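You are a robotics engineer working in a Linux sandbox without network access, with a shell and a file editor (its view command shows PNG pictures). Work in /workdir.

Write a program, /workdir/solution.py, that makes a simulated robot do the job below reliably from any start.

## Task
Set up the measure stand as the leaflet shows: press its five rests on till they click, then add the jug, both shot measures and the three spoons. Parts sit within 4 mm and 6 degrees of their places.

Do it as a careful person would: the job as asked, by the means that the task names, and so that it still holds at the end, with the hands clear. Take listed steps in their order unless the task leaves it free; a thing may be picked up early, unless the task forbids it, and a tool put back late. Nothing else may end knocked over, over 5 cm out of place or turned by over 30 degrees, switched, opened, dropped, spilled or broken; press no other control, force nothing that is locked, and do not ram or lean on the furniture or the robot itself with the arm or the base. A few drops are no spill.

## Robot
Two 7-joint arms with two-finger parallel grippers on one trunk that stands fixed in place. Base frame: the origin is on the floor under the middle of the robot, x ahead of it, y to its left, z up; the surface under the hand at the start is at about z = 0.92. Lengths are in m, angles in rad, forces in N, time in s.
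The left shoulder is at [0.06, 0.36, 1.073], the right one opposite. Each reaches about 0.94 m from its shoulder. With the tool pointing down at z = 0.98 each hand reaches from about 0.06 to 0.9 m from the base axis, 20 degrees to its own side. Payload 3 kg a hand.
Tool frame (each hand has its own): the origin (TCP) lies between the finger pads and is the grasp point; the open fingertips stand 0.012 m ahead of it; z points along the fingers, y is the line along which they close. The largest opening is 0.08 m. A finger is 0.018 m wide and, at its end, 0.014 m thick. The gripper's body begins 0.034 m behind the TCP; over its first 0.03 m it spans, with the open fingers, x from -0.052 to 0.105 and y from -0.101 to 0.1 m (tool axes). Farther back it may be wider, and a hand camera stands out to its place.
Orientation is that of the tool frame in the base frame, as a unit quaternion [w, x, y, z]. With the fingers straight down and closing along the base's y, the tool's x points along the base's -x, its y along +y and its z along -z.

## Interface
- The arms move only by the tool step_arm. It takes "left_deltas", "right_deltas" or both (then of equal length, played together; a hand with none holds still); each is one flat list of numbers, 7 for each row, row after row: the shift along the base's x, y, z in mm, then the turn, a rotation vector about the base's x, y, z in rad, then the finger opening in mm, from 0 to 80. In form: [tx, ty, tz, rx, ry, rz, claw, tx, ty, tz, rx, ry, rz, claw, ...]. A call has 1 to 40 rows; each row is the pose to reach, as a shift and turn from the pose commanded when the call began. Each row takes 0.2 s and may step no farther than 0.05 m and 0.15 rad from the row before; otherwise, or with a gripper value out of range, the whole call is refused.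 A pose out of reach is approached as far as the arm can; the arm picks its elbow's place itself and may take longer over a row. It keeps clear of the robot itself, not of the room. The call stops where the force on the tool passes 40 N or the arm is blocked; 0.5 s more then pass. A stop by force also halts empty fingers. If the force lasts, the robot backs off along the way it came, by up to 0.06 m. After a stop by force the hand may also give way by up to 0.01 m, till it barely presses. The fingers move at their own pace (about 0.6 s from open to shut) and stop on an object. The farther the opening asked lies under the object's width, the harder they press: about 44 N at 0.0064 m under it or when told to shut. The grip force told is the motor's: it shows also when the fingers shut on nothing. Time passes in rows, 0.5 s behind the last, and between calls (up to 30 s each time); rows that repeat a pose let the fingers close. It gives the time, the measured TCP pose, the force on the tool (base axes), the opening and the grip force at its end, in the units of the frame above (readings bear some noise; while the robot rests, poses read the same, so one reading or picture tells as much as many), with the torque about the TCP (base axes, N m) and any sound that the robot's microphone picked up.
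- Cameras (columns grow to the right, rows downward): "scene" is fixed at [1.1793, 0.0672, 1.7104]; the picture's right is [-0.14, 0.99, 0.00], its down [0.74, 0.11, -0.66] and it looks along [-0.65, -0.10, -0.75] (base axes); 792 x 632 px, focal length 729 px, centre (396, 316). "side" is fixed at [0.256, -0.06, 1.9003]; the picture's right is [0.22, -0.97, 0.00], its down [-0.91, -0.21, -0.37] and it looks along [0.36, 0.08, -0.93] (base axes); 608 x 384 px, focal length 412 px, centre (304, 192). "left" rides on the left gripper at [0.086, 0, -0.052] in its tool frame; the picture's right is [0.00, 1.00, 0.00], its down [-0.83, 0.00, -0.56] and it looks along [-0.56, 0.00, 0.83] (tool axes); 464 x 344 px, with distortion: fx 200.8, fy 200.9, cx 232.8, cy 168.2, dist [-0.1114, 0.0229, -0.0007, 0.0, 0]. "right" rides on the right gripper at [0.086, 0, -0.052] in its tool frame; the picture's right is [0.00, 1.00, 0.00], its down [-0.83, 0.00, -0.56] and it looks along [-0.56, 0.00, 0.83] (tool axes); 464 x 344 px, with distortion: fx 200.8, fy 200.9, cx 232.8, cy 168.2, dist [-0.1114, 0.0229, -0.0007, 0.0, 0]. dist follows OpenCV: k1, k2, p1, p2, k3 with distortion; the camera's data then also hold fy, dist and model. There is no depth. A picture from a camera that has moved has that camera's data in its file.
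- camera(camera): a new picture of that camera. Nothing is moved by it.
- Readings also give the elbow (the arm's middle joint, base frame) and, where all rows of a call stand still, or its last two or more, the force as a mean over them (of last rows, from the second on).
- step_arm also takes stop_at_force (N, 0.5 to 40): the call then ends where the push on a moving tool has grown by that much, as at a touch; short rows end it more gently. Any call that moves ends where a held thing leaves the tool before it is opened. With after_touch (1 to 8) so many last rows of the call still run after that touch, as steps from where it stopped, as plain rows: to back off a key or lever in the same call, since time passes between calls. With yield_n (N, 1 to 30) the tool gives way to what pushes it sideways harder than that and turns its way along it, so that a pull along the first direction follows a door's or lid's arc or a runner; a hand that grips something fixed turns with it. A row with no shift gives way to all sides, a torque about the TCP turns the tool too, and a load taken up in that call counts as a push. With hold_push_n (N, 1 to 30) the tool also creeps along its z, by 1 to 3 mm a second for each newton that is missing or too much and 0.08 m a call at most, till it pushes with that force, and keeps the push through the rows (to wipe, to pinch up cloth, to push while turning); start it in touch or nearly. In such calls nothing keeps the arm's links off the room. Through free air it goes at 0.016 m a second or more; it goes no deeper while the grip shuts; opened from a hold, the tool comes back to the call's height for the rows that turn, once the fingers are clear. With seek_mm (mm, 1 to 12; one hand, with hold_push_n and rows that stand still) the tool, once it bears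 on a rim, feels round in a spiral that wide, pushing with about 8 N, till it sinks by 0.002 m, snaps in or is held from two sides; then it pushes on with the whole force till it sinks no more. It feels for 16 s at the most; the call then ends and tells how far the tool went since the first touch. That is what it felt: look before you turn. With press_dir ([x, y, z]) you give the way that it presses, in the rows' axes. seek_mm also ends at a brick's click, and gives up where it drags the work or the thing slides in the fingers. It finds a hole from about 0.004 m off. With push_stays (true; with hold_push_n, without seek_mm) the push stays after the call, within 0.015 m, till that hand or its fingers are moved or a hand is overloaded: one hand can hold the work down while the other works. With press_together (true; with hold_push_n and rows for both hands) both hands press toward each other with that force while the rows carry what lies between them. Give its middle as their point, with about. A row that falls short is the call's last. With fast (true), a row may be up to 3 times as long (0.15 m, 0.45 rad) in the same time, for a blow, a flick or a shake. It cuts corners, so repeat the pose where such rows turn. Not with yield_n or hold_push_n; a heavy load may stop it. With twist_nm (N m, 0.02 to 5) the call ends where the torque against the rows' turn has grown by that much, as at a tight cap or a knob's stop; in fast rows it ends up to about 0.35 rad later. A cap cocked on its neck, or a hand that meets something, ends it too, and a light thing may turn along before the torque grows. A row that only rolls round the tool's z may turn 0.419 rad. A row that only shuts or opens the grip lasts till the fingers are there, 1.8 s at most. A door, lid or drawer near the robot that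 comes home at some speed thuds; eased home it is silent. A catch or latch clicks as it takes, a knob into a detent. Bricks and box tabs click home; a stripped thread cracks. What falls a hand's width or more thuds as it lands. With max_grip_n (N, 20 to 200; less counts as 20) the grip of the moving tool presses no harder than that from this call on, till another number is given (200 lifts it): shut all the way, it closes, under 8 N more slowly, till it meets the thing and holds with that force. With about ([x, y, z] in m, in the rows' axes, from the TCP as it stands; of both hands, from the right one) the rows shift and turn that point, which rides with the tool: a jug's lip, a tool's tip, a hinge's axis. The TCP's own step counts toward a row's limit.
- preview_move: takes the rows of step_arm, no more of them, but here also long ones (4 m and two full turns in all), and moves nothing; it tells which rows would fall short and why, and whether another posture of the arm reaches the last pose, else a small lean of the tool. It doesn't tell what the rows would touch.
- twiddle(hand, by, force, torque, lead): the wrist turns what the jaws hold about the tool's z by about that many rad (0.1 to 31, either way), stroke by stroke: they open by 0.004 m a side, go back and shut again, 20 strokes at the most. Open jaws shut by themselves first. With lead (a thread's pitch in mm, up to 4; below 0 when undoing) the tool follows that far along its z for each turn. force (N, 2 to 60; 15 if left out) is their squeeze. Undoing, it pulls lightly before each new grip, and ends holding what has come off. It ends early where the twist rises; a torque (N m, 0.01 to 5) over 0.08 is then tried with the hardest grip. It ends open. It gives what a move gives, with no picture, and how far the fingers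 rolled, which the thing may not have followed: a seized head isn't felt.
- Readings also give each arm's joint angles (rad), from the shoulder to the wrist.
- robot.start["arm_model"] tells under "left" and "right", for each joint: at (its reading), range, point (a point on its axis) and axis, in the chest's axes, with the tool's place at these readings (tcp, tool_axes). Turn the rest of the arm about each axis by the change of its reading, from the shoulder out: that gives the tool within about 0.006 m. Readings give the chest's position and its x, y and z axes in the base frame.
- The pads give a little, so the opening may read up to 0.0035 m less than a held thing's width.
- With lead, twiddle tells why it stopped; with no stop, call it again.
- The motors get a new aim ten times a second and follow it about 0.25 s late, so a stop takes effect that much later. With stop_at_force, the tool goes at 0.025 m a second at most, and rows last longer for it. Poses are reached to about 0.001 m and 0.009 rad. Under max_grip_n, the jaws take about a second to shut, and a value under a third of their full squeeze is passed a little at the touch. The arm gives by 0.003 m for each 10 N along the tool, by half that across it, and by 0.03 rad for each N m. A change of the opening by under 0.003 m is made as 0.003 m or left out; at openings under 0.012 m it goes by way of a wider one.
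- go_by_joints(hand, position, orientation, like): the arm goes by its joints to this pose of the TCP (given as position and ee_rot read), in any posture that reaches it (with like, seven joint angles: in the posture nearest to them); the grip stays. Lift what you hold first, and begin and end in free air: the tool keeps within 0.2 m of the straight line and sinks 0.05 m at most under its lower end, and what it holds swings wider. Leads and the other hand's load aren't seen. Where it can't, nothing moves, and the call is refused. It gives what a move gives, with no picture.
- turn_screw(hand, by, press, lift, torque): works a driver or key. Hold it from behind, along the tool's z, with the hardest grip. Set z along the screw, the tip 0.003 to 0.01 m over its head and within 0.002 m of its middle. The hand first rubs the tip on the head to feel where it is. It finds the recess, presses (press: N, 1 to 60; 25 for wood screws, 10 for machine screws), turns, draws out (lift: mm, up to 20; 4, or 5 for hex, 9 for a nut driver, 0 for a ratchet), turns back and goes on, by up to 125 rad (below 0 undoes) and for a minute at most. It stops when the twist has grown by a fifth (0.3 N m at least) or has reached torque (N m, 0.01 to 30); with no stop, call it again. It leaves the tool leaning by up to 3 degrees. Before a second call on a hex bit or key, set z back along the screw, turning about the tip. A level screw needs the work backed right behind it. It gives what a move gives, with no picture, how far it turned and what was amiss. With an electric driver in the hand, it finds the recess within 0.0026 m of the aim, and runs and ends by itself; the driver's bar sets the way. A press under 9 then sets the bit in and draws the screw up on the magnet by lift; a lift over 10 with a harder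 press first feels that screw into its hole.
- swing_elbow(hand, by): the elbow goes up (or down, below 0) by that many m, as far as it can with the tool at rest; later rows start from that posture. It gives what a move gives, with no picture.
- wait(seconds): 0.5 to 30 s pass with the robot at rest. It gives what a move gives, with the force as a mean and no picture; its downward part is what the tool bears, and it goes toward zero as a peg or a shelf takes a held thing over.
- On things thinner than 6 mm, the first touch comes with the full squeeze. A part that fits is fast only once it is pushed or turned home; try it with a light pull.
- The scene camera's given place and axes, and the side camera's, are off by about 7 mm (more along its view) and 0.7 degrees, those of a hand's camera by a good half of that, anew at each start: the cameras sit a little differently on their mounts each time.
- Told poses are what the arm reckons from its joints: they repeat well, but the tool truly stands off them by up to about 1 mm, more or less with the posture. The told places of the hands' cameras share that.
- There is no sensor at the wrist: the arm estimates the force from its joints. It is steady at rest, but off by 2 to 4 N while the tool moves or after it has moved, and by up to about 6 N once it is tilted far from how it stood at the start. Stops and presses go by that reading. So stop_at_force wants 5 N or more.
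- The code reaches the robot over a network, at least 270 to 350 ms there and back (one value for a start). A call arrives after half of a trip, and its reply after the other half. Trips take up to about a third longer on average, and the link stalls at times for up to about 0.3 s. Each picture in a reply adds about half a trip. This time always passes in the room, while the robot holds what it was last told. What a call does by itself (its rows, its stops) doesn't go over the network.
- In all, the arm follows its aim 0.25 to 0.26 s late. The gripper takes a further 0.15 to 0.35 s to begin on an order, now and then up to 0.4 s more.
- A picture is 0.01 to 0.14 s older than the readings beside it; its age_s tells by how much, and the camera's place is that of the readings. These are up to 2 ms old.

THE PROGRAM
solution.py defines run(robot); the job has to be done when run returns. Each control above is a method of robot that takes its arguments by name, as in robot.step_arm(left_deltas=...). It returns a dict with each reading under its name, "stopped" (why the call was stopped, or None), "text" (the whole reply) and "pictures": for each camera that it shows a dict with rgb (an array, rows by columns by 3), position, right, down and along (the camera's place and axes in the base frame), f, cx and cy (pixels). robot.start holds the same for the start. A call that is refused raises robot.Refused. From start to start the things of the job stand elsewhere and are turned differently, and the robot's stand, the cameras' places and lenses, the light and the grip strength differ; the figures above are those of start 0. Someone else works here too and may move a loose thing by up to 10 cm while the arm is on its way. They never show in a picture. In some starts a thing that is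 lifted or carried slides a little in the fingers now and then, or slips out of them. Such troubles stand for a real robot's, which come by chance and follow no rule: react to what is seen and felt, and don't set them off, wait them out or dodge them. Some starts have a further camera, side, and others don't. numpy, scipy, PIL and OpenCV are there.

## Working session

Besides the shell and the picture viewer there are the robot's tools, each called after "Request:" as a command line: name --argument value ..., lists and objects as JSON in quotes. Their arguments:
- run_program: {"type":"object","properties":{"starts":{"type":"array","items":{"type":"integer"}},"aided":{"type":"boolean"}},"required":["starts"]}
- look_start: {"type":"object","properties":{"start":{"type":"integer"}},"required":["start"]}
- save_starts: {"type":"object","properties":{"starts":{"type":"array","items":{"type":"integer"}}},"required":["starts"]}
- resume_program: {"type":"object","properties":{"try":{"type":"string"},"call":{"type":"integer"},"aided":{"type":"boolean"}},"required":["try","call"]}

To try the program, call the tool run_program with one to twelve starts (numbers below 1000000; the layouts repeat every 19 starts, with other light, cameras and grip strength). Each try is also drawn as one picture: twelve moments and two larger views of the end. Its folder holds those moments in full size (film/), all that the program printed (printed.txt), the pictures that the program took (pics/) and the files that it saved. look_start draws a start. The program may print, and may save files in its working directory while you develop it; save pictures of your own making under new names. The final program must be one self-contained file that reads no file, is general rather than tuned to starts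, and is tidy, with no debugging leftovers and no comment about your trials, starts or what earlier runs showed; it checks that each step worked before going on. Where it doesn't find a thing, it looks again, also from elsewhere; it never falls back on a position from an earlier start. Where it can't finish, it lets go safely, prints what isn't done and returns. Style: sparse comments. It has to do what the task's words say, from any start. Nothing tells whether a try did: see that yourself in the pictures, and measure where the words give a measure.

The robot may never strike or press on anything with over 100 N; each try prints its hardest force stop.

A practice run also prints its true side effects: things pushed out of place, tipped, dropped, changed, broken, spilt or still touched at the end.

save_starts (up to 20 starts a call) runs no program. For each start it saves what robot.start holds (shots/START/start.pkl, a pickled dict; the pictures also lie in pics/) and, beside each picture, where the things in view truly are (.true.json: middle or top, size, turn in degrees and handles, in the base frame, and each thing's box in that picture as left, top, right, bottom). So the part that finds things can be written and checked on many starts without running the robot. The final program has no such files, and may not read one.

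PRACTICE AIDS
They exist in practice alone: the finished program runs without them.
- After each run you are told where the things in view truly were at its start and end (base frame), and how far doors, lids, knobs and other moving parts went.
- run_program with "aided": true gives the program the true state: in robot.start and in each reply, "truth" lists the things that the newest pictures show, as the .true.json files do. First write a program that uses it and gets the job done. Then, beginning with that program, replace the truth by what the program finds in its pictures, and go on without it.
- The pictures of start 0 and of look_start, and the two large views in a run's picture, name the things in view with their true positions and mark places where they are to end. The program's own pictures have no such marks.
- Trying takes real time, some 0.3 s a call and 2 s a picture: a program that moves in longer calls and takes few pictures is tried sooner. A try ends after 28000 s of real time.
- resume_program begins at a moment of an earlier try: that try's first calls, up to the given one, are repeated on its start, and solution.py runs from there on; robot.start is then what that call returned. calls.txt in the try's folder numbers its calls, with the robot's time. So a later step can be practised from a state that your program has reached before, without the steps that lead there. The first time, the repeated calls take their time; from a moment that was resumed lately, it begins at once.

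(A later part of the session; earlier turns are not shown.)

```bash
cd /workdir && cat src/g_parts.py src/h_plan.py
```

```text
# ---------------------------------------------------------------- parts

class Part:
    """One thing to put on the stand.

    symmetry is how many yaws look alike (0 for round things); lies are the turns in which it can rest,
    the right one first. It rights itself when let go with a lean of up to basin (degrees). Its first
    solid is round, or nearly so, about the axis.
    """

    def __init__(self, name, shape, place, symmetry, grips, lies, clicks=False, basin=4, axis=Z):
        self.name, self.shape, self.symmetry, self.grips, self.clicks = name, shape, symmetry, grips, clicks
        self.place, self.basin, self.axis = shift(np.array(place) * MM), basin * DEG, axis
        self.lies = [self.laid(lie, shape.pivot) for lie in lies]
        self.core = Shape(shape.solids[:1], shape.wires, shape.colour) if axis is Z else shape
        self.skin = np.vstack([skin(solid, 0.005) for solid in shape.bulk])
        self.least = 0.42 if shape.colour == "glitter" else 0.5
        self.distinctness = 2 * shape.radius + 0.2 * bool(shape.colour)
        self.pose = self.last_seen = self.seen_by = None
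        self.done = self.fell = False
        self.searches = 0

    def laid(self, orientation, point, shape=None):
        """The part so turned, with this point over the origin and its lowest point at height 0."""
        point, corners = apply(orientation, point), apply(orientation, (shape or self.shape).corners)
        return shift(-point[0], -point[1], -corners[:, 2].min()) @ orientation

    def spins(self, symmetry=1):
        period = 2 * np.pi / symmetry
        return np.linspace(0, period, int(period * self.shape.radius / 0.005) + 1, endpoint=False)

    def yaws(self, lie):
        if abs(lie[2, 2]) < 0.9999:
            return self.spins()
        return self.spins(self.symmetry) if self.symmetry else [0.0]

    def middle(self, pose=None):
        return apply(self.pose if pose is None else pose, self.shape.middle)

    def solids(self, pose=None):
        return [apply(self.pose if pose is None else pose, solid) for solid in self.shape.bulk]

    def likenesses(self):
        return [turn(Z * yaw) for yaw in np.linspace(0, 2 * np.pi, self.symmetry or 24, endpoint=False)]

    def astray(self, stand):
        """How far the part is from its place: (distance, angle). Heights are seen less well and count half."""
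        places = [stand @ self.place @ likeness for likeness in self.likenesses()]
        place = min(places, key=lambda pose: distance(pose, self.pose)[1])
        angle = distance(place, self.pose)[1] if self.symmetry else tilt_of(inv(place) @ self.pose)
        return np.linalg.norm((self.middle() - self.middle(place)) * [1, 1, 0.5]), angle

    def load(self, hold, width):
        """The held part and the fingers, as points in the tool frame."""
        return np.vstack([apply(inv(hold), self.skin), finger_points(width)])

    def refine(self, pose, views):
        """The (agreement, pose) that fitting leads to."""
        loose = self.clicks or self.fell
        free = 15 if loose else 0.12 / self.shape.radius
        pose = fit(self.shape, pose, views, spread((free, free, 10), (5, 5, 4 if loose else 2)),
                   (7, 5, 4, 3, 2, 1.5, 1.5), self.shape.colour if self.shape.colour == "dark" else None)
        return agreement(self.shape, pose, views), pose

    def shows_in(self, view, share):
        uv = view.project(apply(self.pose, self.skin[::7]))
        return np.linalg.norm(view.pose[:3, 3] - self.middle()) < 0.25 and pick(view.clear, uv).mean() > share

    def seems_gone(self, view):
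        pose = fit(self.shape, self.pose, [view], spread((0.3, 0.3, 3), (3, 3, 0.3)), (6, 4, 3, 2, 1.5))
        there = agreement(self.shape, pose, [view]) > 0.25 and np.linalg.norm(self.middle(pose) - self.middle()) < 5 * MM
        return self.shows_in(view, 0.45) and not there

    def in_hand(self, view):
        """The pose of the held part, which may have slid down in the fingers and swung between them."""
        def settled(pose):
            pose = fit(self.shape, pose, [view], spread((0.6, 1.5, 0.6), (0.7, 0.25, 0.5)), (7, 5, 4, 3, 2, 1.5),
                       self.shape.colour if self.shape.colour == "dark" else None, axes=view.tool[:3, :3])
            return agreement(self.shape, pose, [view]), pose

        closing, pivot = view.tool[:3, 1], apply(view.tool, Z * 0.006)
        down = unit(np.cross(closing, np.cross(closing, Z)))
        slides = np.array([down * a + np.cross(closing, down) * b for a in range(-2, 5, 2) for b in range(-4, 5, 2)]) * MM
        step = min(0.004 / self.shape.radius, 0.12)
        poses = [turn(closing * angle, pivot) @ shift(down * depth) @ self.pose
                 for depth in (0, 0.007, 0.014, 0.021) for angle in np.arange(-12, 13) * step]
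        unmoved = settled(self.pose)
        moved = max((settled(pose) for _, pose in sweep(self.shape, poses, [view], slides)[:5]), key=first)
        gone, turned = np.linalg.norm(self.middle(moved[1]) - self.middle()), distance(moved[1], self.pose)[1]
        if moved[0] > max(unmoved[0] + 0.1, 0.33) and (gone > 5.5 * MM or turned > 12 * DEG):
            return moved[1]
        return None

    def polish(self, found, views):
        """Tries other leans and heights than those found."""
        lean = min(0.009 / self.shape.radius, 0.3)
        for _ in range(3):
            middle = self.middle(found[1])
            changes = [turn(axis * angle, middle) for axis in found[1][:3, :3].T for angle in (lean, -lean)]
            changes += [shift(Z * 0.004), shift(-Z * 0.003), np.eye(4)]
            other = max((self.refine(change @ found[1], views) for change in changes), key=first)
            gain, found = other[0] - found[0], max(found, other, key=first)
            if gain < 0.02:
                break
        return found

    def around(self, spot, views, ground, radius, close=False):
        """The best (agreement, pose) near a spot, in any lie and yaw."""
        levels, starts = ground.levels(spot, 0.024, 0.022), []
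        slides = disc(radius, max(2 * MM, radius / 8), levels - levels[0])
        for lie in self.lies:
            poses = [shift(*spot[:2], TABLE + levels[0]) @ turn(Z * yaw) @ lie for yaw in self.yaws(lie)]
            starts += sweep(self.shape, poses, views, slides)[:1 + 2 * close]
        best = max(starts, key=first)[0]
        found = max((self.refine(pose, views) for score, pose in starts if score >= min(0.6 * best, best)), key=first)
        if self.clicks and (close or 0.3 < found[0] < 0.7):
            found = self.polish(found, views)
        return found if ground.height(self.middle(found[1])) < 0.028 else (0, found[1])

    def tumbled(self, guess, views, space, radius):
        """The best (agreement, pose) near a guess, for a part that may lie on other things any way up."""
        core, along = self.core, guess[:3, :3] @ self.axis
        ways = directions(min(0.01 / core.radius, 0.4))
        if self.axis is not Z:
            ways = ways[(np.abs(ways[:, 2]) < 0.028 / core.radius) & (ways @ along > np.cos(0.06 / core.radius))]
        turns = [self.laid(swing(along, way) @ guess, core.middle, core) for way in ways]
        starts = []
        for tile in apply(guess, core.middle) + disc(radius, 0.021):
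            levels = space.levels(tile, core.radius, 0.05)
            poses = [shift(*tile[:2], TABLE + levels[0]) @ pose for pose in turns]
            starts += sweep(core, poses, views, disc(0.012, 0.003, levels - levels[0]))[:2]
        found = []
        for _, pose in sorted(starts, key=first, reverse=True)[:14]:
            pose = fit(core, pose, views, spread(15, 4), (6, 4, 3, 2))
            if self.symmetry:
                spins = self.spins() if self.axis is Z else np.arange(12) * np.pi / 6
                spun = [pose @ turn(self.axis * angle, core.middle * (self.axis is X)) for angle in spins]
                pose = sweep(self.shape, spun, views, disc(0.002, 0.002, (-0.002, 0, 0.002)))[0][1]
            found.append(self.refine(pose, views))
        return max((self.polish(one, views) for one in sorted(found, key=first)[-3:]), key=first)

    def sightings(self, views, ground):
        """Where in the views the part may be, as (agreement, pose)."""
        if self.clicks:
            score = cv2.GaussianBlur(colour_map(views, self.shape.colour, TABLE + 0.02), (0, 0), 2.5)
            seeds, radius = peaks(score * (ground.heights < 0.028), 0.028, 0.4, 8), 0.022
        else:
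            score = np.max([outline_map(self.shape, lie, views) for lie in self.lies], 0)
            if self.shape.colour == "glitter":
                score *= cv2.GaussianBlur(colour_map(views, "glitter", TABLE + 0.01), (0, 0), 3)
            seeds, radius = peaks(score * (ground.heights < 0.015), 0.02, 0.06, 6), 0.006
        return [self.around(seed, nearest_views(views, seed), ground, radius) for seed in seeds]


def nearest_views(views, point, count=3):
    """The views that show this point best."""
    def cost(view):
        near = point + np.vstack([circle(20, 0, n=6), circle(20, 30, n=6)])
        return np.linalg.norm(view.pose[:3, 3] - point) + 1 - pick(view.clear, view.project(near)).mean()

    return sorted(views, key=cost)[:count]


class Grips:
    """A family of tool poses in a part's frame, with their costs (sizes in mm and degrees).

    Each seat is a point, the way in and the line of closing; the pads' deepest corner goes past
    the point by the bite. Only exact grips hold a part well enough to put it in its place.
    """

    def __init__(self, seats, width, opening, bites, pitches, rolls=(0,), cost=0.0, exact=True):
        self.width, self.opening, self.exact = width * MM, opening * MM, exact
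        frames = []
        for point, way_in, closing in seats:
            frames.append(shift(np.array(point) * MM))
            frames[-1][:3, :3] = np.c_[np.cross(closing, way_in), closing, way_in]
        holds, costs = [], []
        for (rank, bite), pitch, roll, flip in itertools.product(enumerate(bites), pitches, rolls, (0, np.pi)):
            tip = 12 * np.cos(pitch * DEG) + 9 * abs(np.sin(pitch * DEG))
            holds.append(turn(X * roll * DEG) @ shift(Z * (bite - tip) * MM) @ turn(Y * pitch * DEG) @ turn(Z * flip))
            costs.append(cost + 0.8 * rank + abs(roll) / 10 + abs(pitch) / 60)
        self.poses = (np.array(frames)[:, None] @ np.array(holds)).reshape(-1, 4, 4)
        self.costs = np.tile(costs, len(frames))


def both_ways(*angles):
    return sorted({sign * angle for angle in angles for sign in (1, -1)}, key=abs)


def round_grips(up, diameter, height, bites):
    """Grips from the top of a round part; up is the vertical in the part's frame."""
    lines = [turn(Z * (np.arctan2(up[1], up[0]) + a * DEG))[:3, 1] for a in range(0, 180, 15)]
    seats = [((0, 0, height), -Z, line) for line in lines]
    return [Grips(seats, diameter, diameter + spare, bites, both_ways(0, 12, 24), cost=cost)
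            for spare, cost in ((13, 0), (7, 1))]


def lying_grips(up, diameter, heights):
    """Grips across a round part that lies on its side."""
    across = turn(Z * np.arctan2(up[1], up[0]))[:3, :3]
    seats = [((0, 0, height), -across[:, 0], across[:, 1]) for height in heights]
    return [Grips(seats, diameter, diameter + spare, (6.3, 5, 3.7), both_ways(0, 10, 20, 26, 31, 36), cost=cost, exact=False)
            for spare, cost in ((12, 0), (6, 1))]


def fork_grips(up):
    return [Grips([((0, 0, 37.9), -Z, Y)], 5.8, 18, (11,), both_ways(0, 10, 20))] + lying_grips(up, 16.9, (15, 22))


def cup_grips(diameter, height, bites):
    return lambda up: round_grips(up, diameter, height, bites) + lying_grips(up, diameter, (height / 2, max(height - 8, 22)))


def measure_grips(height, bites):
    slanting = [((0, 0, height), -Z, turn(Z * a * DEG)[:3, 1]) for a in np.arange(0, 180, 7.5)]
    return lambda up: cup_grips(36.7, height, bites)(up) + [Grips(slanting, 36.7, 48, (15,), both_ways(30, 35, 42), exact=False)]


def handle_rest_grips(up):
    side = Y * np.sign(up[1] + 1e-9)
    flat = [(7 * side + (x, 0, 17), -side, Z) for x in (0, 9, -9, 18, -18)]
    boss = [(away * side + (0, 0, 33.9), -Z, -np.cross(side, Z)) for away in (9.7, 11.5)]
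    return [Grips([((0, 0, 33.9), -Z, Y)], 14, 26, (17, 14), both_ways(0, 10, 20)),
            Grips(flat, 33.9, 46, (12, 8, 5), both_ways(0, 12, 24), exact=False),
            Grips(flat, 33.9, 41, (12, 8, 5), both_ways(0, 12, 24), both_ways(0, 11), cost=1, exact=False),
            Grips(boss, 28, 33, (5.2,), (62, 67, 72), exact=False)]


def spoon_grips(radius, depth):
    seats = [((0, radius + along, depth - 0.7), -Z, X) for along in (12.5, 17, 22)]
    return lambda up: [Grips(seats, 14.6, 24, (8, 6.3, 4.6), both_ways(0, 6, 12), both_ways(0, 8, 16))]


def bar_spoon_grips(up):
    return [Grips([((0, along, 0), -Z, X)], 3.6, 18, (7, 5), both_ways(0, 8), both_ways(0, 12), abs(along) / 20)
            for along in (5, -20, 30)]


def jug_grips(up):
    """Pinches of the wall, clear of the handle and the spout."""
    wall = [turn(Z * a * DEG) @ shift(49.3, 0, 108) @ turn(Y * 6.5 * DEG) for a in (-30, 0, 30, 55, 125, 150, 180, 210)]
    return [Grips([(w[:3, 3], -w[:3, 2], w[:3, 0]) for w in wall], 2.5, 20, (24,), both_ways(0, 12))]


def make_parts():
    """The parts in the leaflet's order."""
    upright, leaning, side = np.eye(4), turn(X * 22 * DEG), turn(X * np.pi / 2)
    forks = [Part("fork rest", fork_shape(), (*peg, STAND_TOP), 2, fork_grips, clicks=True,
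                  lies=[upright] + [side @ turn(Z * roll * DEG) for roll in (0, 45, 90, 135)]) for peg in PEGS[:2]]
    return forks + [
        Part("handle rest", handle_rest_shape(), (14, -75, STAND_TOP), 2, handle_rest_grips, [upright, side], True),
        Part("small cup", cup_shape(16.4, 21), (*PEGS[5], STAND_TOP), 0, cup_grips(32.8, 21, (16, 12, 9)),
             [upright, leaning, side], True),
        Part("large cup", cup_shape(21.4, 18), (*PEGS[4], STAND_TOP), 0, cup_grips(42.8, 18, (13.5, 10.5, 8)),
             [upright, leaning, side], True),
        Part("tablespoon", spoon_shape(19.9, 21, 89.8), (*PEGS[4], 23.3), 1, spoon_grips(19.9, 21),
             [turn(-X * 12.4 * DEG)]),
        Part("teaspoon", spoon_shape(13.9, 14, 83.8), (*PEGS[5], 30.2), 1, spoon_grips(13.9, 14),
             [turn(-X * 9.1 * DEG)]),
        Part("bar spoon", bar_spoon_shape(), (-52, -1, 40.1), 1, bar_spoon_grips, [turn(X * 1.4 * DEG)]),
        Part("single measure", measure_shape(26.3), (*RINGS["single measure"][:2], STAND_TOP), 0,
             measure_grips(26.3, (15, 12)), [upright]),
        Part("double measure", measure_shape(76.3), (*RINGS["double measure"][:2], STAND_TOP), 0,
             measure_grips(76.3, (26, 18)), [upright]),
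        Part("jug", jug_shape(), (*RINGS["jug"][:2], STAND_TOP), 1, jug_grips, [upright]),
    ]


# ---------------------------------------------------------------- planning

Transfer = __import__("collections").namedtuple("Transfer", "cost part arm hold opening width goal final")
Shove = __import__("collections").namedtuple("Shove", "cost part arm hold opening push")


class Planner:
    """Finds ways to bring a part nearer to its place, among the things in a space."""

    def __init__(self, space, stand, arms):
        self.space, self.stand, self.arms = space, stand, arms

    def hindrance(self, arm, poses, grips, steepest):
        """What speaks against each of these tool poses; infinite where it cannot be taken."""
        lean, twist = tilt_of(poses @ DOWN), np.abs(arm.twist(poses))
        cost = 2 * lean + twist / 4 + 4 * np.maximum(twist - 2.2, 0) + 12 * np.maximum(arm.stretch(poses) - 0.88, 0)
        cost[~arm.reaches(poses) | (lean > steepest * DEG) | (twist > 2.7)] = np.inf
        cost[self.space.room(arm.wrist(poses)[:, None], 25) < 0.075] = np.inf
        failures = sum((np.linalg.norm((poses - bad)[:, :3, 3], axis=1) < 0.012)
                       & (np.linalg.norm((poses - bad)[:, :3, :3], axis=(1, 2)) < 0.3) for bad in arm.shunned)
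        cost += np.where(failures < 3, 1.5 * failures, np.inf)
        fingers = np.vstack([finger_points(grips.width), finger_points(grips.opening)])
        for points, steps in ((fingers, ((2, 1.6, 1), (1, 1.4, 2), (0, 1.2, np.inf))),
                              (BODY, ((4, 5, 1), (2, 3, np.inf)))):
            doubtful = np.flatnonzero(np.isfinite(cost))
            for margin, room, penalty in steps:
                if len(doubtful):
                    doubtful = doubtful[self.space.room_at(poses[doubtful], points, margin) < room * MM]
                    cost[doubtful] += penalty
        return cost

    def picks(self, part, pose, exact=False):
        """The ways to take hold of a part, as (cost, arm, grips, hold), best first."""
        found = []
        for grips in part.grips(pose[2, :3]):
            if exact and not grips.exact:
                continue
            for arm, penalty in self.arms:
                costs = self.hindrance(arm, pose @ grips.poses, grips, 45) + grips.costs + penalty
                found += [(costs[i], arm, grips, grips.poses[i]) for i in np.flatnonzero(costs < np.inf)]
        return sorted(found, key=first)

    def best_goals(self, part, picks, goals_for, steepest, final):
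        found = []
        for cost, arm, grips, hold in picks:
            if len(found) > 5 and cost > sorted(plan.cost for plan in found)[5]:
                break
            goals, extra = goals_for(arm, hold)
            costs = cost + extra + self.hindrance(arm, goals @ hold, grips, steepest)
            found += [Transfer(costs[i], part, arm, hold, grips.opening, grips.width, goals[i], final)
                      for i in np.argsort(costs)[:1 if final else 4] if costs[i] < np.inf]
        return sorted(found, key=first)

    def finals(self, part, pose):
        """Transfers straight to the part's place."""
        goals = self.stand @ part.place @ np.array(part.likenesses())

        def goals_for(arm, hold):
            return goals, np.abs(yaw_of(goals @ hold @ DOWN)) / 2

        return self.best_goals(part, self.picks(part, pose, True), goals_for, 22 if part.clicks else 35, True)

    def free_spots(self, part, pose):
        """Roomy spots on the table near the part, which both hands reach if possible."""
        free = cv2.distanceTransform((self.space.heights == 0).astype(np.uint8), cv2.DIST_L2, 5) * CELL
        spots = apply(self.stand, [(x, y, 0) for x in np.arange(-0.36, -0.1, 0.02) for y in np.arange(-0.3, 0.45, 0.02)])
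        room = free[tuple(((spots[:, :2] - AREA[0]) / CELL).astype(int).T)] - min(part.shape.radius, 0.1)
        cost = np.linalg.norm(spots - part.middle(pose), axis=1) * 6 + np.maximum(0.09 - room, 0) * 60
        for arm, _ in self.arms:
            reach = np.linalg.norm((spots - arm.shoulder)[:, :2], axis=1)
            cost += np.maximum(reach - 0.68, 0) * 20 + np.maximum(0.4 - reach, 0) * 30
        cost[room < 0.02] = np.inf
        chosen = []
        for i in np.argsort(cost):
            if cost[i] < np.inf and len(chosen) < 3 and all(np.linalg.norm(spots[i] - s) > 0.07 for s in chosen):
                chosen.append(spots[i])
        return chosen

    def to_table(self, part, pose, up):
        """Transfers to a free spot, after which the part's direction up is vertical."""
        spots = self.free_spots(part, pose)
        if not spots:
            return []
        level = swing(pose[:3, :3] @ up, Z) @ shift(-pose[:3, 3]) @ pose
        quarter_turn = up @ pose[2, :3] < 0.7
        yaws = wrap(np.arange(24) * np.pi / 12)
        places = np.array([shift(spot) @ turn(Z * yaw) for spot in spots for yaw in yaws])
        extra = np.concatenate([rank + np.abs(yaws) / 3 for rank in range(len(spots))])

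        def goals_for(arm, hold):
            along = (level @ hold)[:3, 2]
            rest = turn(unit(np.cross(along, -Z)) * 4 * DEG * quarter_turn) @ level
            return places @ part.laid(rest, part.shape.middle), extra

        return self.best_goals(part, self.picks(part, pose), goals_for, 74, False)

    def stand_ups(self, part, pose):
        return self.to_table(part, pose, part.lies[0][2, :3])

    def moves(self, part, pose):
        """Transfers to a free spot that leave the part lying as it does."""
        if part.upright(pose):
            return self.stand_ups(part, pose)
        return self.to_table(part, pose, unit(pose[2, :3] * (Y if part.name == "handle rest" else X + Y)))

    def shoves(self, part, pose):
        """Pushes with one finger that bring the part clear of what it lies against."""
        found, points, middle = [], apply(pose, part.skin), part.middle(pose)
        points[:, 2] += max(TABLE - points[:, 2].min(), 0)
        for angle in np.arange(24) * np.pi / 12:
            way, side = turn(Z * angle)[:3, :2].T
            along = (points - middle) @ way
            opening = np.ptp(along) + 0.008
            if opening > 0.08 or min(self.space.room(points + way * d, 0) for d in (0.006, 0.015, 0.025)) < -0.003:
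                continue
            after = self.picks(part, shift(way * 0.02) @ pose)[:1]
            for (cost, *_), (arm, penalty), aside, flip in itertools.product(after, self.arms, (0, 0.006, -0.006), (1, -1)):
                centre = middle + way * (along.min() + along.max()) / 2 + side * aside
                path = np.array([tool_pose(centre + way * d, angle + flip * np.pi / 2) for d in np.arange(5) * 0.006])
                room = min(self.space.room_at(path, finger_points(opening), 1).min() - 0.002,
                           self.space.room_at(path, BODY, 3).min() - 0.004)
                start = shift(-Z * room) @ path[0]
                overlap = points[:, 2].max() - (start[2, 3] - 0.012)
                if overlap > 0.004 and arm.reaches(start) and abs(arm.twist(start)) < 2.5:
                    cost += penalty + abs(arm.twist(start)) / 4 + 50 * abs(aside) + 60 * opening - 200 * min(overlap, 0.01)
                    found.append(Shove(cost, part, arm, inv(pose) @ start, opening, way * 0.024))
        return sorted(found, key=first)

    def plan(self, part):
        """The most direct way on, or None."""
        pose = part.pose
        onward = self.finals if part.upright(pose) else self.stand_ups
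        for plan in onward(part, pose)[:8]:
            if plan.final or self.finals(part, plan.goal):
                return plan
        moves = self.moves(part, pose)[:12]
        for plan in moves:
            if onward(part, plan.goal):
                return plan
        return next(iter(moves or self.shoves(part, pose)), None)
```

```bash
cd /workdir && cat src/i_bench.py src/j_job.py
```

```text
# ---------------------------------------------------------------- looking

CLOSE_SIGHTS = np.array([(0.04, 0.045, 0.075), (0.04, -0.045, 0.075), (-0.03, 0, 0.075)])
STAND_SIGHTS = [tool_pose((-0.07, 0, 0.15), yaw) for yaw in (-1.3, 0, 1.3)] + [
    tool_pose((-0.03, 0.07, 0.11), 0, -0.35), tool_pose((-0.03, -0.05, 0.12), 0, 0, -0.3)]


class Bench:
    """What is known of the counter, and the moves and looks that keep it up to date."""

    def __init__(self, robot):
        self.rig = Rig(robot)
        self.arms = list(self.rig.arms.values())
        self.parts = make_parts()
        self.anchor = self.stand = self.board = None
        self.stand_lost = False

    def furniture(self, stand=STAND_BULK, board=BOARD.bulk):
        placed = ((self.stand, stand), (self.board, board))
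        return [apply(pose, solid) for pose, solids in placed if pose is not None for solid in solids]

    def ground(self):
        return Space(self.anchor, self.furniture(STAND_BULK[:1], BOARD.solids))

    def space(self, *without):
        parts = [part for part in self.parts if part not in without and part.pose is not None]
        return Space(self.anchor, self.furniture() + [solid for part in parts for solid in part.solids()])

    def travel(self, arm, goal, space, opening=0.08, load=None):
        way = space.route(arm, arm.pose, goal, load)
        stopped = distance(arm.pose, way[0])[0] > 2 * MM and arm.move(way[0], speed=0.025)["stopped"]
        if not stopped:
            arm.opening = opening
            stopped = arm.move(*way[1:], way[-1], goal)["stopped"]
        if stopped or distance(arm.pose, goal)[0] > 0.01:
            raise Trouble(stopped or f"the {arm.hand} arm fell short")

    def park(self, arm):
        if distance(arm.pose, arm.parking)[0] < 0.03:
            return
        if self.anchor is None:
            arm.move(arm.parking)
        else:
            self.travel(arm, arm.parking, self.space())

    def make_way(self, arm):
        self.park(next(other for other in self.arms if other is not arm))

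    def views_from(self, arm, poses):
        self.make_way(arm)
        space, views = self.space(), []
        for pose in poses:
            try:
                self.travel(arm, space.above(pose), space)
            except Trouble as trouble:
                print(f"On the way to a viewpoint: {trouble}")
            views.append(self.rig.look(arm.hand))
        return views

    def vantage(self, arm, point, sights, lean=0.0):
        """Tool poses at these offsets from a point, leant as far as the arm's reach asks; or None."""
        space, bearing = self.space(), np.arctan2(*(point - arm.shoulder)[1::-1])
        for yaw, pitch in ((0, lean), (0, 0), (bearing, -0.2), (bearing, -0.4), (bearing, -0.6), (bearing, 0.3)):
            poses = [space.above(shift(point) @ turn(Z * yaw) @ turn(Y * pitch) @ shift(sight) @ DOWN) for sight in sights]
            if arm.reaches(np.array(poses)).all():
                return poses
        return None

    def nearest_arm(self, point):
        return min(self.arms, key=lambda arm: np.linalg.norm(point - arm.shoulder + Y * 0.05))

    def stand_views(self, arm):
        poses = [self.stand @ shift(Y * 0.03 * arm.side) @ sight for sight in STAND_SIGHTS]
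        for pose in poses:
            while arm.stretch(pose) > 0.93:
                pose[:2, 3] += 0.01 * unit(arm.shoulder - pose[:3, 3])[:2]
        return self.views_from(arm, poses)

    def find_stand(self, arm, calibrate=False):
        self.make_way(arm)
        for x, y in ((0.55, 0.08 * arm.side), (0.55, -0.1 * arm.side), (0.45, 0), (0.6, 0.2 * arm.side)):
            overview, settled = tool_pose([x, y, 1.18], 0, 0.1), self.anchor is not None
            if settled:
                views = self.views_from(arm, [overview])
            else:
                arm.move(overview)
                views = [self.rig.look(arm.hand)]
            rough = find_slab(STAND, "walnut", views)
            if rough is None:
                continue
            self.move_stand(rough)
            self.anchor = self.anchor if settled else rough
            score, stand = fit_stand(views + self.stand_views(arm), calibrate, self.hidden_by(self.parts))
            if score > (0.6 if calibrate else 0.4):
                self.move_stand(stand)
                self.anchor, self.stand_lost = self.anchor if settled else stand, False
                return
            if calibrate:
                self.rig.mounts[arm.hand] = np.eye(4)
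            self.anchor = self.anchor if settled else None
        raise Trouble("the stand is not to be seen")

    def move_stand(self, stand):
        for part in self.parts:
            if part.done:
                part.pose = stand @ inv(self.stand) @ part.pose
        self.stand = stand

    @staticmethod
    def hidden_by(parts):
        solids = [solid for part in parts if part.pose is not None for solid in part.solids()]
        return lambda view: view.cover([s for s in solids if apply(inv(view.pose), s)[:, 2].min() > 0.01], 2)

    def follow_stand(self, views):
        """Refits the stand, which slides easily; tells whether it is still there."""
        hidden = self.hidden_by(self.parts)
        stand = fit(STAND, self.stand, views, spread((0.15, 0.15, 0.7), (2, 2, 0.7)), (7, 5, 3, 2, 1.5, 1.5), "dark",
                    hidden=hidden)
        self.stand_lost = agreement(STAND, stand, views, hidden) < 0.35
        if not self.stand_lost:
            self.move_stand(stand)
        return not self.stand_lost

    def follow_board(self, views):
        if self.board is not None:
            outline, hidden = Shape(BOARD.solids, colour="beech"), self.hidden_by(self.parts)
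            board = fit(outline, self.board, views, spread((0.05, 0.05, 1), (2, 2, 0.2)), (6, 4, 3), "beech", hidden=hidden)
            if agreement(outline, board, views, hidden) > 0.35:
                self.board = board

    def survey(self, spots):
        """Views of these spots from high up."""
        views = []
        for arm in sorted(self.arms, key=lambda arm: -distance(arm.pose, arm.parking)[0]):
            poses = [self.vantage(arm, spot, [(0.02, 0, 0.19)], 0.15) for spot in spots if self.nearest_arm(spot) is arm]
            poses, tour = [pose[0] for pose in poses if pose], [arm.pose]
            while poses:
                tour.append(poses.pop(int(np.argmin([distance(tour[-1], pose)[0] for pose in poses]))))
            if tour[1:]:
                views += self.views_from(arm, tour[1:])
        return views

    def overlaps(self, part, pose):
        """Whether a part at this pose would lie in something else."""
        return np.mean(self.space(part).room(apply(pose, part.skin)[:, None], 0) < -4 * MM) > 0.35

    def search(self, views, sure):
        """Gives missing parts the poses that fit the views best; those under sure get a close look."""
        ground, sightings = self.ground(), {}
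        missing = [part for part in self.parts if part.pose is None]
        for part in missing:
            if part.name not in sightings:
                sightings[part.name] = part.sightings(views, ground)
        ranked = [(score + part.distinctness, score, part, pose) for part in missing for score, pose in sightings[part.name]]
        for _, score, part, pose in sorted(ranked, key=first, reverse=True):
            if part.pose is None and score > 0.25 and not self.overlaps(part, pose):
                part.pose = pose
                if score < sure:
                    self.examine(part, self.nearest_arm(part.middle()), neighbours=False)

    def spots(self, rows, start=-0.29):
        return [apply(self.anchor, [x, y, 0]) for x in rows for y in np.arange(start, 0.64, 0.14)]

    def take_stock(self):
        views = self.survey(self.spots((-0.19, 0.03)))
        self.board = find_slab(BOARD, "beech", views)
        self.search(views, 0.45)

    def find_missing(self, wanted):
        """Looks round where things were last seen, then over the whole counter."""
        for part in self.parts:
            if part.pose is None and part.last_seen is not None:
                self.search(self.survey(list(part.last_seen + circle(65, 0, n=4))), 1)
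                part.last_seen = None
        if wanted.pose is None:
            wanted.searches += 1
            views = self.survey(self.spots((-0.33, -0.17, 0), np.random.uniform(-0.5, -0.36)))
            if self.follow_stand(views):
                self.search(views, 1)

    def lose(self, part):
        part.last_seen = np.array([*part.middle()[:2], TABLE])
        part.pose, part.seen_by, part.done = None, None, False

    def on_stand(self, part):
        return np.abs(apply(inv(self.stand), part.middle())[:2] / (0.1, 0.2)).max() < 1

    def examine(self, part, arm, neighbours=True):
        """Looks at a part from close by; it counts as missing if it is not there."""
        scale = np.clip(part.shape.radius / 0.045, 1, 1.6) if part.shape.radius > 0.06 else 1.1
        sights = CLOSE_SIGHTS * scale + np.array([-0.086, 0, 0.052]) * (scale - 1)
        poses = self.vantage(arm, part.middle(), sights)
        if poses is None:
            return self.lose(part)
        views = self.views_from(arm, poses)
        found = part.refine(part.pose, views)
        if found[0] < 0.75 or part.clicks:
            found = max(found, part.around(apply(part.pose, part.shape.pivot), views, self.ground(), 0.012, True), key=first)
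        if found[0] < part.least:
            return self.lose(part)
        part.pose, part.seen_by = found[1], arm
        if self.on_stand(part):
            self.follow_stand(views)
        elif part.clicks:
            self.follow_board(views)
        if neighbours:
            self.follow_neighbours(part, views)

    def follow_neighbours(self, part, views):
        for other in self.parts:
            if other is part or other.pose is None or other.done:
                continue
            hidden = self.hidden_by([p for p in self.parts if p is not other])
            showing = [view for view in views if other.shows_in(view, hidden(view))]
            if len(showing) > 1:
                score, pose = other.refine(other.pose, showing)
                if score > other.least and other.seen_by is None:
                    other.pose = pose
                elif score < 0.15:
                    self.lose(other)


# ---------------------------------------------------------------- handling

class Job(Bench):
    def planner(self, part, *without):
        """The arm that has just looked at the part is preferred."""
        arms = [(arm, 1.5 * (part.seen_by not in (None, arm))) for arm in self.arms]
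        return Planner(self.space(part, *without), self.stand, arms)

    def choose(self, part):
        """The next step for a part, or for a neighbour that is in its way."""
        plan = self.planner(part).plan(part)
        loose = [other for other in self.parts if other is not part and other.pose is not None and not other.done]
        loose.sort(key=lambda other: np.linalg.norm(other.middle() - part.middle()))
        for others in [[other] for other in loose[:3]] + [loose[:3]]:
            if plan is None and self.planner(part, *others).plan(part):
                plans = [move for other in others for move in self.planner(other).moves(other, other.pose)[:1]]
                plan = next(iter(plans), None)
        if plan is None:
            part.seen_by = None
            for arm in self.arms:
                arm.shunned.clear()
            raise Trouble("there is no room to take hold of it")
        return plan

    def check_reach(self, plan):
        part, arm = plan.part, plan.arm
        grasp = part.pose @ plan.hold
        space = self.space()
        way = space.route(arm, arm.pose, space.above(grasp, 0.035))
        legs = [[*way[:-1:4], way[-1], grasp]]
        if isinstance(plan, Transfer):
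            space, load, seat = self.space(part), part.load(plan.hold, plan.width), plan.goal @ plan.hold
            way = space.route(arm, grasp, space.above(seat, 0.012, load), load)
            legs.append([*legs[0], *way[:-1:4], way[-1], seat])
        for leg in legs:
            if not arm.can_follow(leg):
                arm.shunned += [leg[-1]] * 3
                raise Trouble(f"the {arm.hand} arm cannot go that way")

    def approach(self, plan):
        """Brings the open fingers down round the part, if it is still where it was seen."""
        part, arm = plan.part, plan.arm
        grasp, space = part.pose @ plan.hold, self.space()
        hover = space.above(grasp, 0.035)
        part.seen_by = None
        self.travel(arm, hover, space, plan.opening)
        if not part.still_there(self.rig.look(arm.hand)):
            raise Trouble("it is not where it was")
        arm.settle(hover)
        arm.touch(shift(Z * 0.008) @ grasp, 8)
        if distance(arm.pose, grasp)[0] < 0.011:
            arm.settle(shift(Z * 0.008) @ grasp)
            if arm.touch(grasp, 8) < 2.5 * MM:
                return arm.settle(grasp)
        arm.shunned.append(grasp)
        arm.move(hover, speed=0.02)
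        raise Trouble("the fingers met something on the way down")

    def withdraw(self, arm, opening):
        arm.set_fingers(opening)
        arm.move(self.space().above(arm.pose, 0.02), speed=0.015)

    def shove(self, plan):
        self.approach(plan)
        plan.arm.touch(shift(plan.push) @ plan.arm.pose, 8)
        plan.part.pose = shift(plan.push - 4 * MM * unit(plan.push)) @ plan.part.pose
        plan.arm.move(shift(-2 * MM * unit(plan.push)) @ plan.arm.pose)
        self.withdraw(plan.arm, plan.opening)

    def transfer(self, plan):
        part, arm = plan.part, plan.arm
        self.approach(plan)
        origin = part.pose
        arm.set_fingers(0)
        if not self.holds(plan):
            arm.shunned.append(arm.pose)
            self.withdraw(arm, plan.opening)
            raise Trouble("the fingers missed it")
        try:
            self.deliver(plan)
        except Trouble:
            self.put_back(plan, origin)
            raise
        finally:
            self.withdraw(arm, plan.opening)

    @staticmethod
    def holds(plan):
        return max(plan.width - 4 * MM, 0.8 * MM) < plan.arm.gap < plan.width + 4 * MM

    def carry(self, plan, goal):
        """Brings the held part over a goal; gives the hold that the camera then shows, and the view."""
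        part, arm = plan.part, plan.arm
        space, load = self.space(part), part.load(plan.hold, plan.width)
        try:
            self.travel(arm, space.above(goal @ plan.hold, 0.012, load), space, 0, load)
        finally:
            part.pose = arm.pose @ inv(plan.hold)
        if not self.holds(plan):
            raise Trouble("it slipped out of the fingers")
        view = self.rig.look(arm.hand)
        part.pose = part.in_hand(view)
        return inv(part.pose) @ view.tool, view

    def deliver(self, plan):
        part, arm, goal = plan.part, plan.arm, plan.goal
        hold, view = self.carry(plan, goal)
        if plan.final:
            place = inv(self.stand) @ goal
            if not self.follow_stand([view]):
                raise Trouble("the stand is not where it was")
            goal = self.stand @ place
        seat = goal @ hold
        over = at_height(seat, arm.pose[2, 3])
        arm.move(over)
        arm.settle(over)
        if plan.final and part.clicks:
            self.press(arm, seat)
            part.done = True
        else:
            self.set_down(arm, seat, plan.final and part.name in RINGS)
        part.pose = goal

    def press(self, arm, seat):
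        """Feels for the peg where the rest does not slide onto it, then pushes till it clicks."""
        self.rig.clicked = False
        over = shift(Z * 0.014) @ seat
        for _ in range(2):
            if arm.touch(seat, 7) > 4 * MM:
                arm.push(30, seek_mm=4)
            if not self.rig.clicked and arm.pose[2, 3] < seat[2, 3] + 4 * MM:
                arm.push(30)
                if not self.rig.clicked:
                    arm.move(*[shift(-Z * 0.018) @ arm.pose] * 3, arm.pose, speed=0.004, stop_at_force=36)
            if self.rig.clicked:
                return
            arm.move(at_height(arm.pose, over[2, 3]), over)
            arm.settle(over)
        raise Trouble("it did not click")

    def set_down(self, arm, seat, into_ring=False):
        short = arm.touch(shift(-Z * 1.5 * MM) @ seat, 6)
        if into_ring and short > 6 * MM:
            arm.push(8, seek_mm=4)

    def put_back(self, plan, origin):
        """Sets a part that is still held down where it came from, or else where it is."""
        part, arm = plan.part, plan.arm
        try:
            if self.holds(plan):
                self.set_down(arm, origin @ self.carry(plan, origin)[0])
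                part.pose = origin
                return
        except Trouble:
            if self.holds(plan):
                arm.touch(shift(Z * (TABLE - apply(part.pose, part.skin)[:, 2].min())) @ arm.pose, 6)
        part.pose = shift(Z * (TABLE - apply(part.pose, part.skin)[:, 2].min())) @ part.pose

    def in_place(self, part):
        gone, turned = part.astray(self.stand)
        return gone < 2.8 * MM and turned < 4.5 * DEG

    def advance(self, part):
        """Does the next thing that the part needs."""
        if self.stand_lost:
            self.find_stand(self.nearest_arm(self.stand[:3, 3]))
        elif part.pose is None or any(other.pose is None and other.last_seen is not None for other in self.parts):
            self.find_missing(part)
        elif part.seen_by is None:
            plan = self.planner(part).plan(part)
            self.examine(part, plan.arm if plan else self.nearest_arm(part.middle()))
        elif not part.clicks and self.in_place(part):
            part.done = True
        else:
            plan = self.choose(part)
            if plan.part.seen_by is not plan.arm:
                return self.examine(plan.part, plan.arm)
            self.make_way(plan.arm)
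            self.check_reach(plan)
            if isinstance(plan, Shove):
                return self.shove(plan)
            self.transfer(plan)
            if plan.final and not part.done:
                self.examine(part, plan.arm)

    def bring(self, part):
        for arm in self.arms:
            arm.shunned.clear()
        for _ in range(40):
            if part.done:
                return
            if part.searches > 3:
                raise Trouble(f"the {part.name} is not to be found")
            try:
                self.advance(part)
            except Trouble as trouble:
                print(f"The {part.name}: {trouble}")
        raise Trouble(f"the {part.name} would not go in its place")

    def inspect(self):
        """Checks the finished stand; what no longer seems to be in its place is taken up again."""
        arm = self.nearest_arm(self.stand[:3, 3])
        views = self.stand_views(arm)
        if not self.follow_stand(views):
            self.find_stand(arm)
            views = self.stand_views(arm)
        for part in self.parts:
            if not part.clicks:
                score, part.pose = part.refine(part.pose, nearest_views(views, part.middle(), 4))
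                if score < 0.35 or not self.in_place(part):
                    part.done, part.seen_by = False, None

    def work(self):
        for arm in self.arms:
            self.find_stand(arm, calibrate=True)
        self.take_stock()
        for _ in range(3):
            for part in self.parts:
                self.bring(part)
            self.inspect()
            if all(part.done for part in self.parts):
                return


def run(robot):
    job = Job(robot)
    try:
        job.work()
    except Trouble as trouble:
        print(f"Stopped: {trouble}")
    for arm in job.arms:
        try:
            job.park(arm)
        except Trouble as trouble:
            print(f"While clearing the {arm.hand} hand: {trouble}")
    left = [part.name for part in job.parts if not part.done]
    print("Not done: " + ", ".join(left) if left else "The stand is set up.")
```

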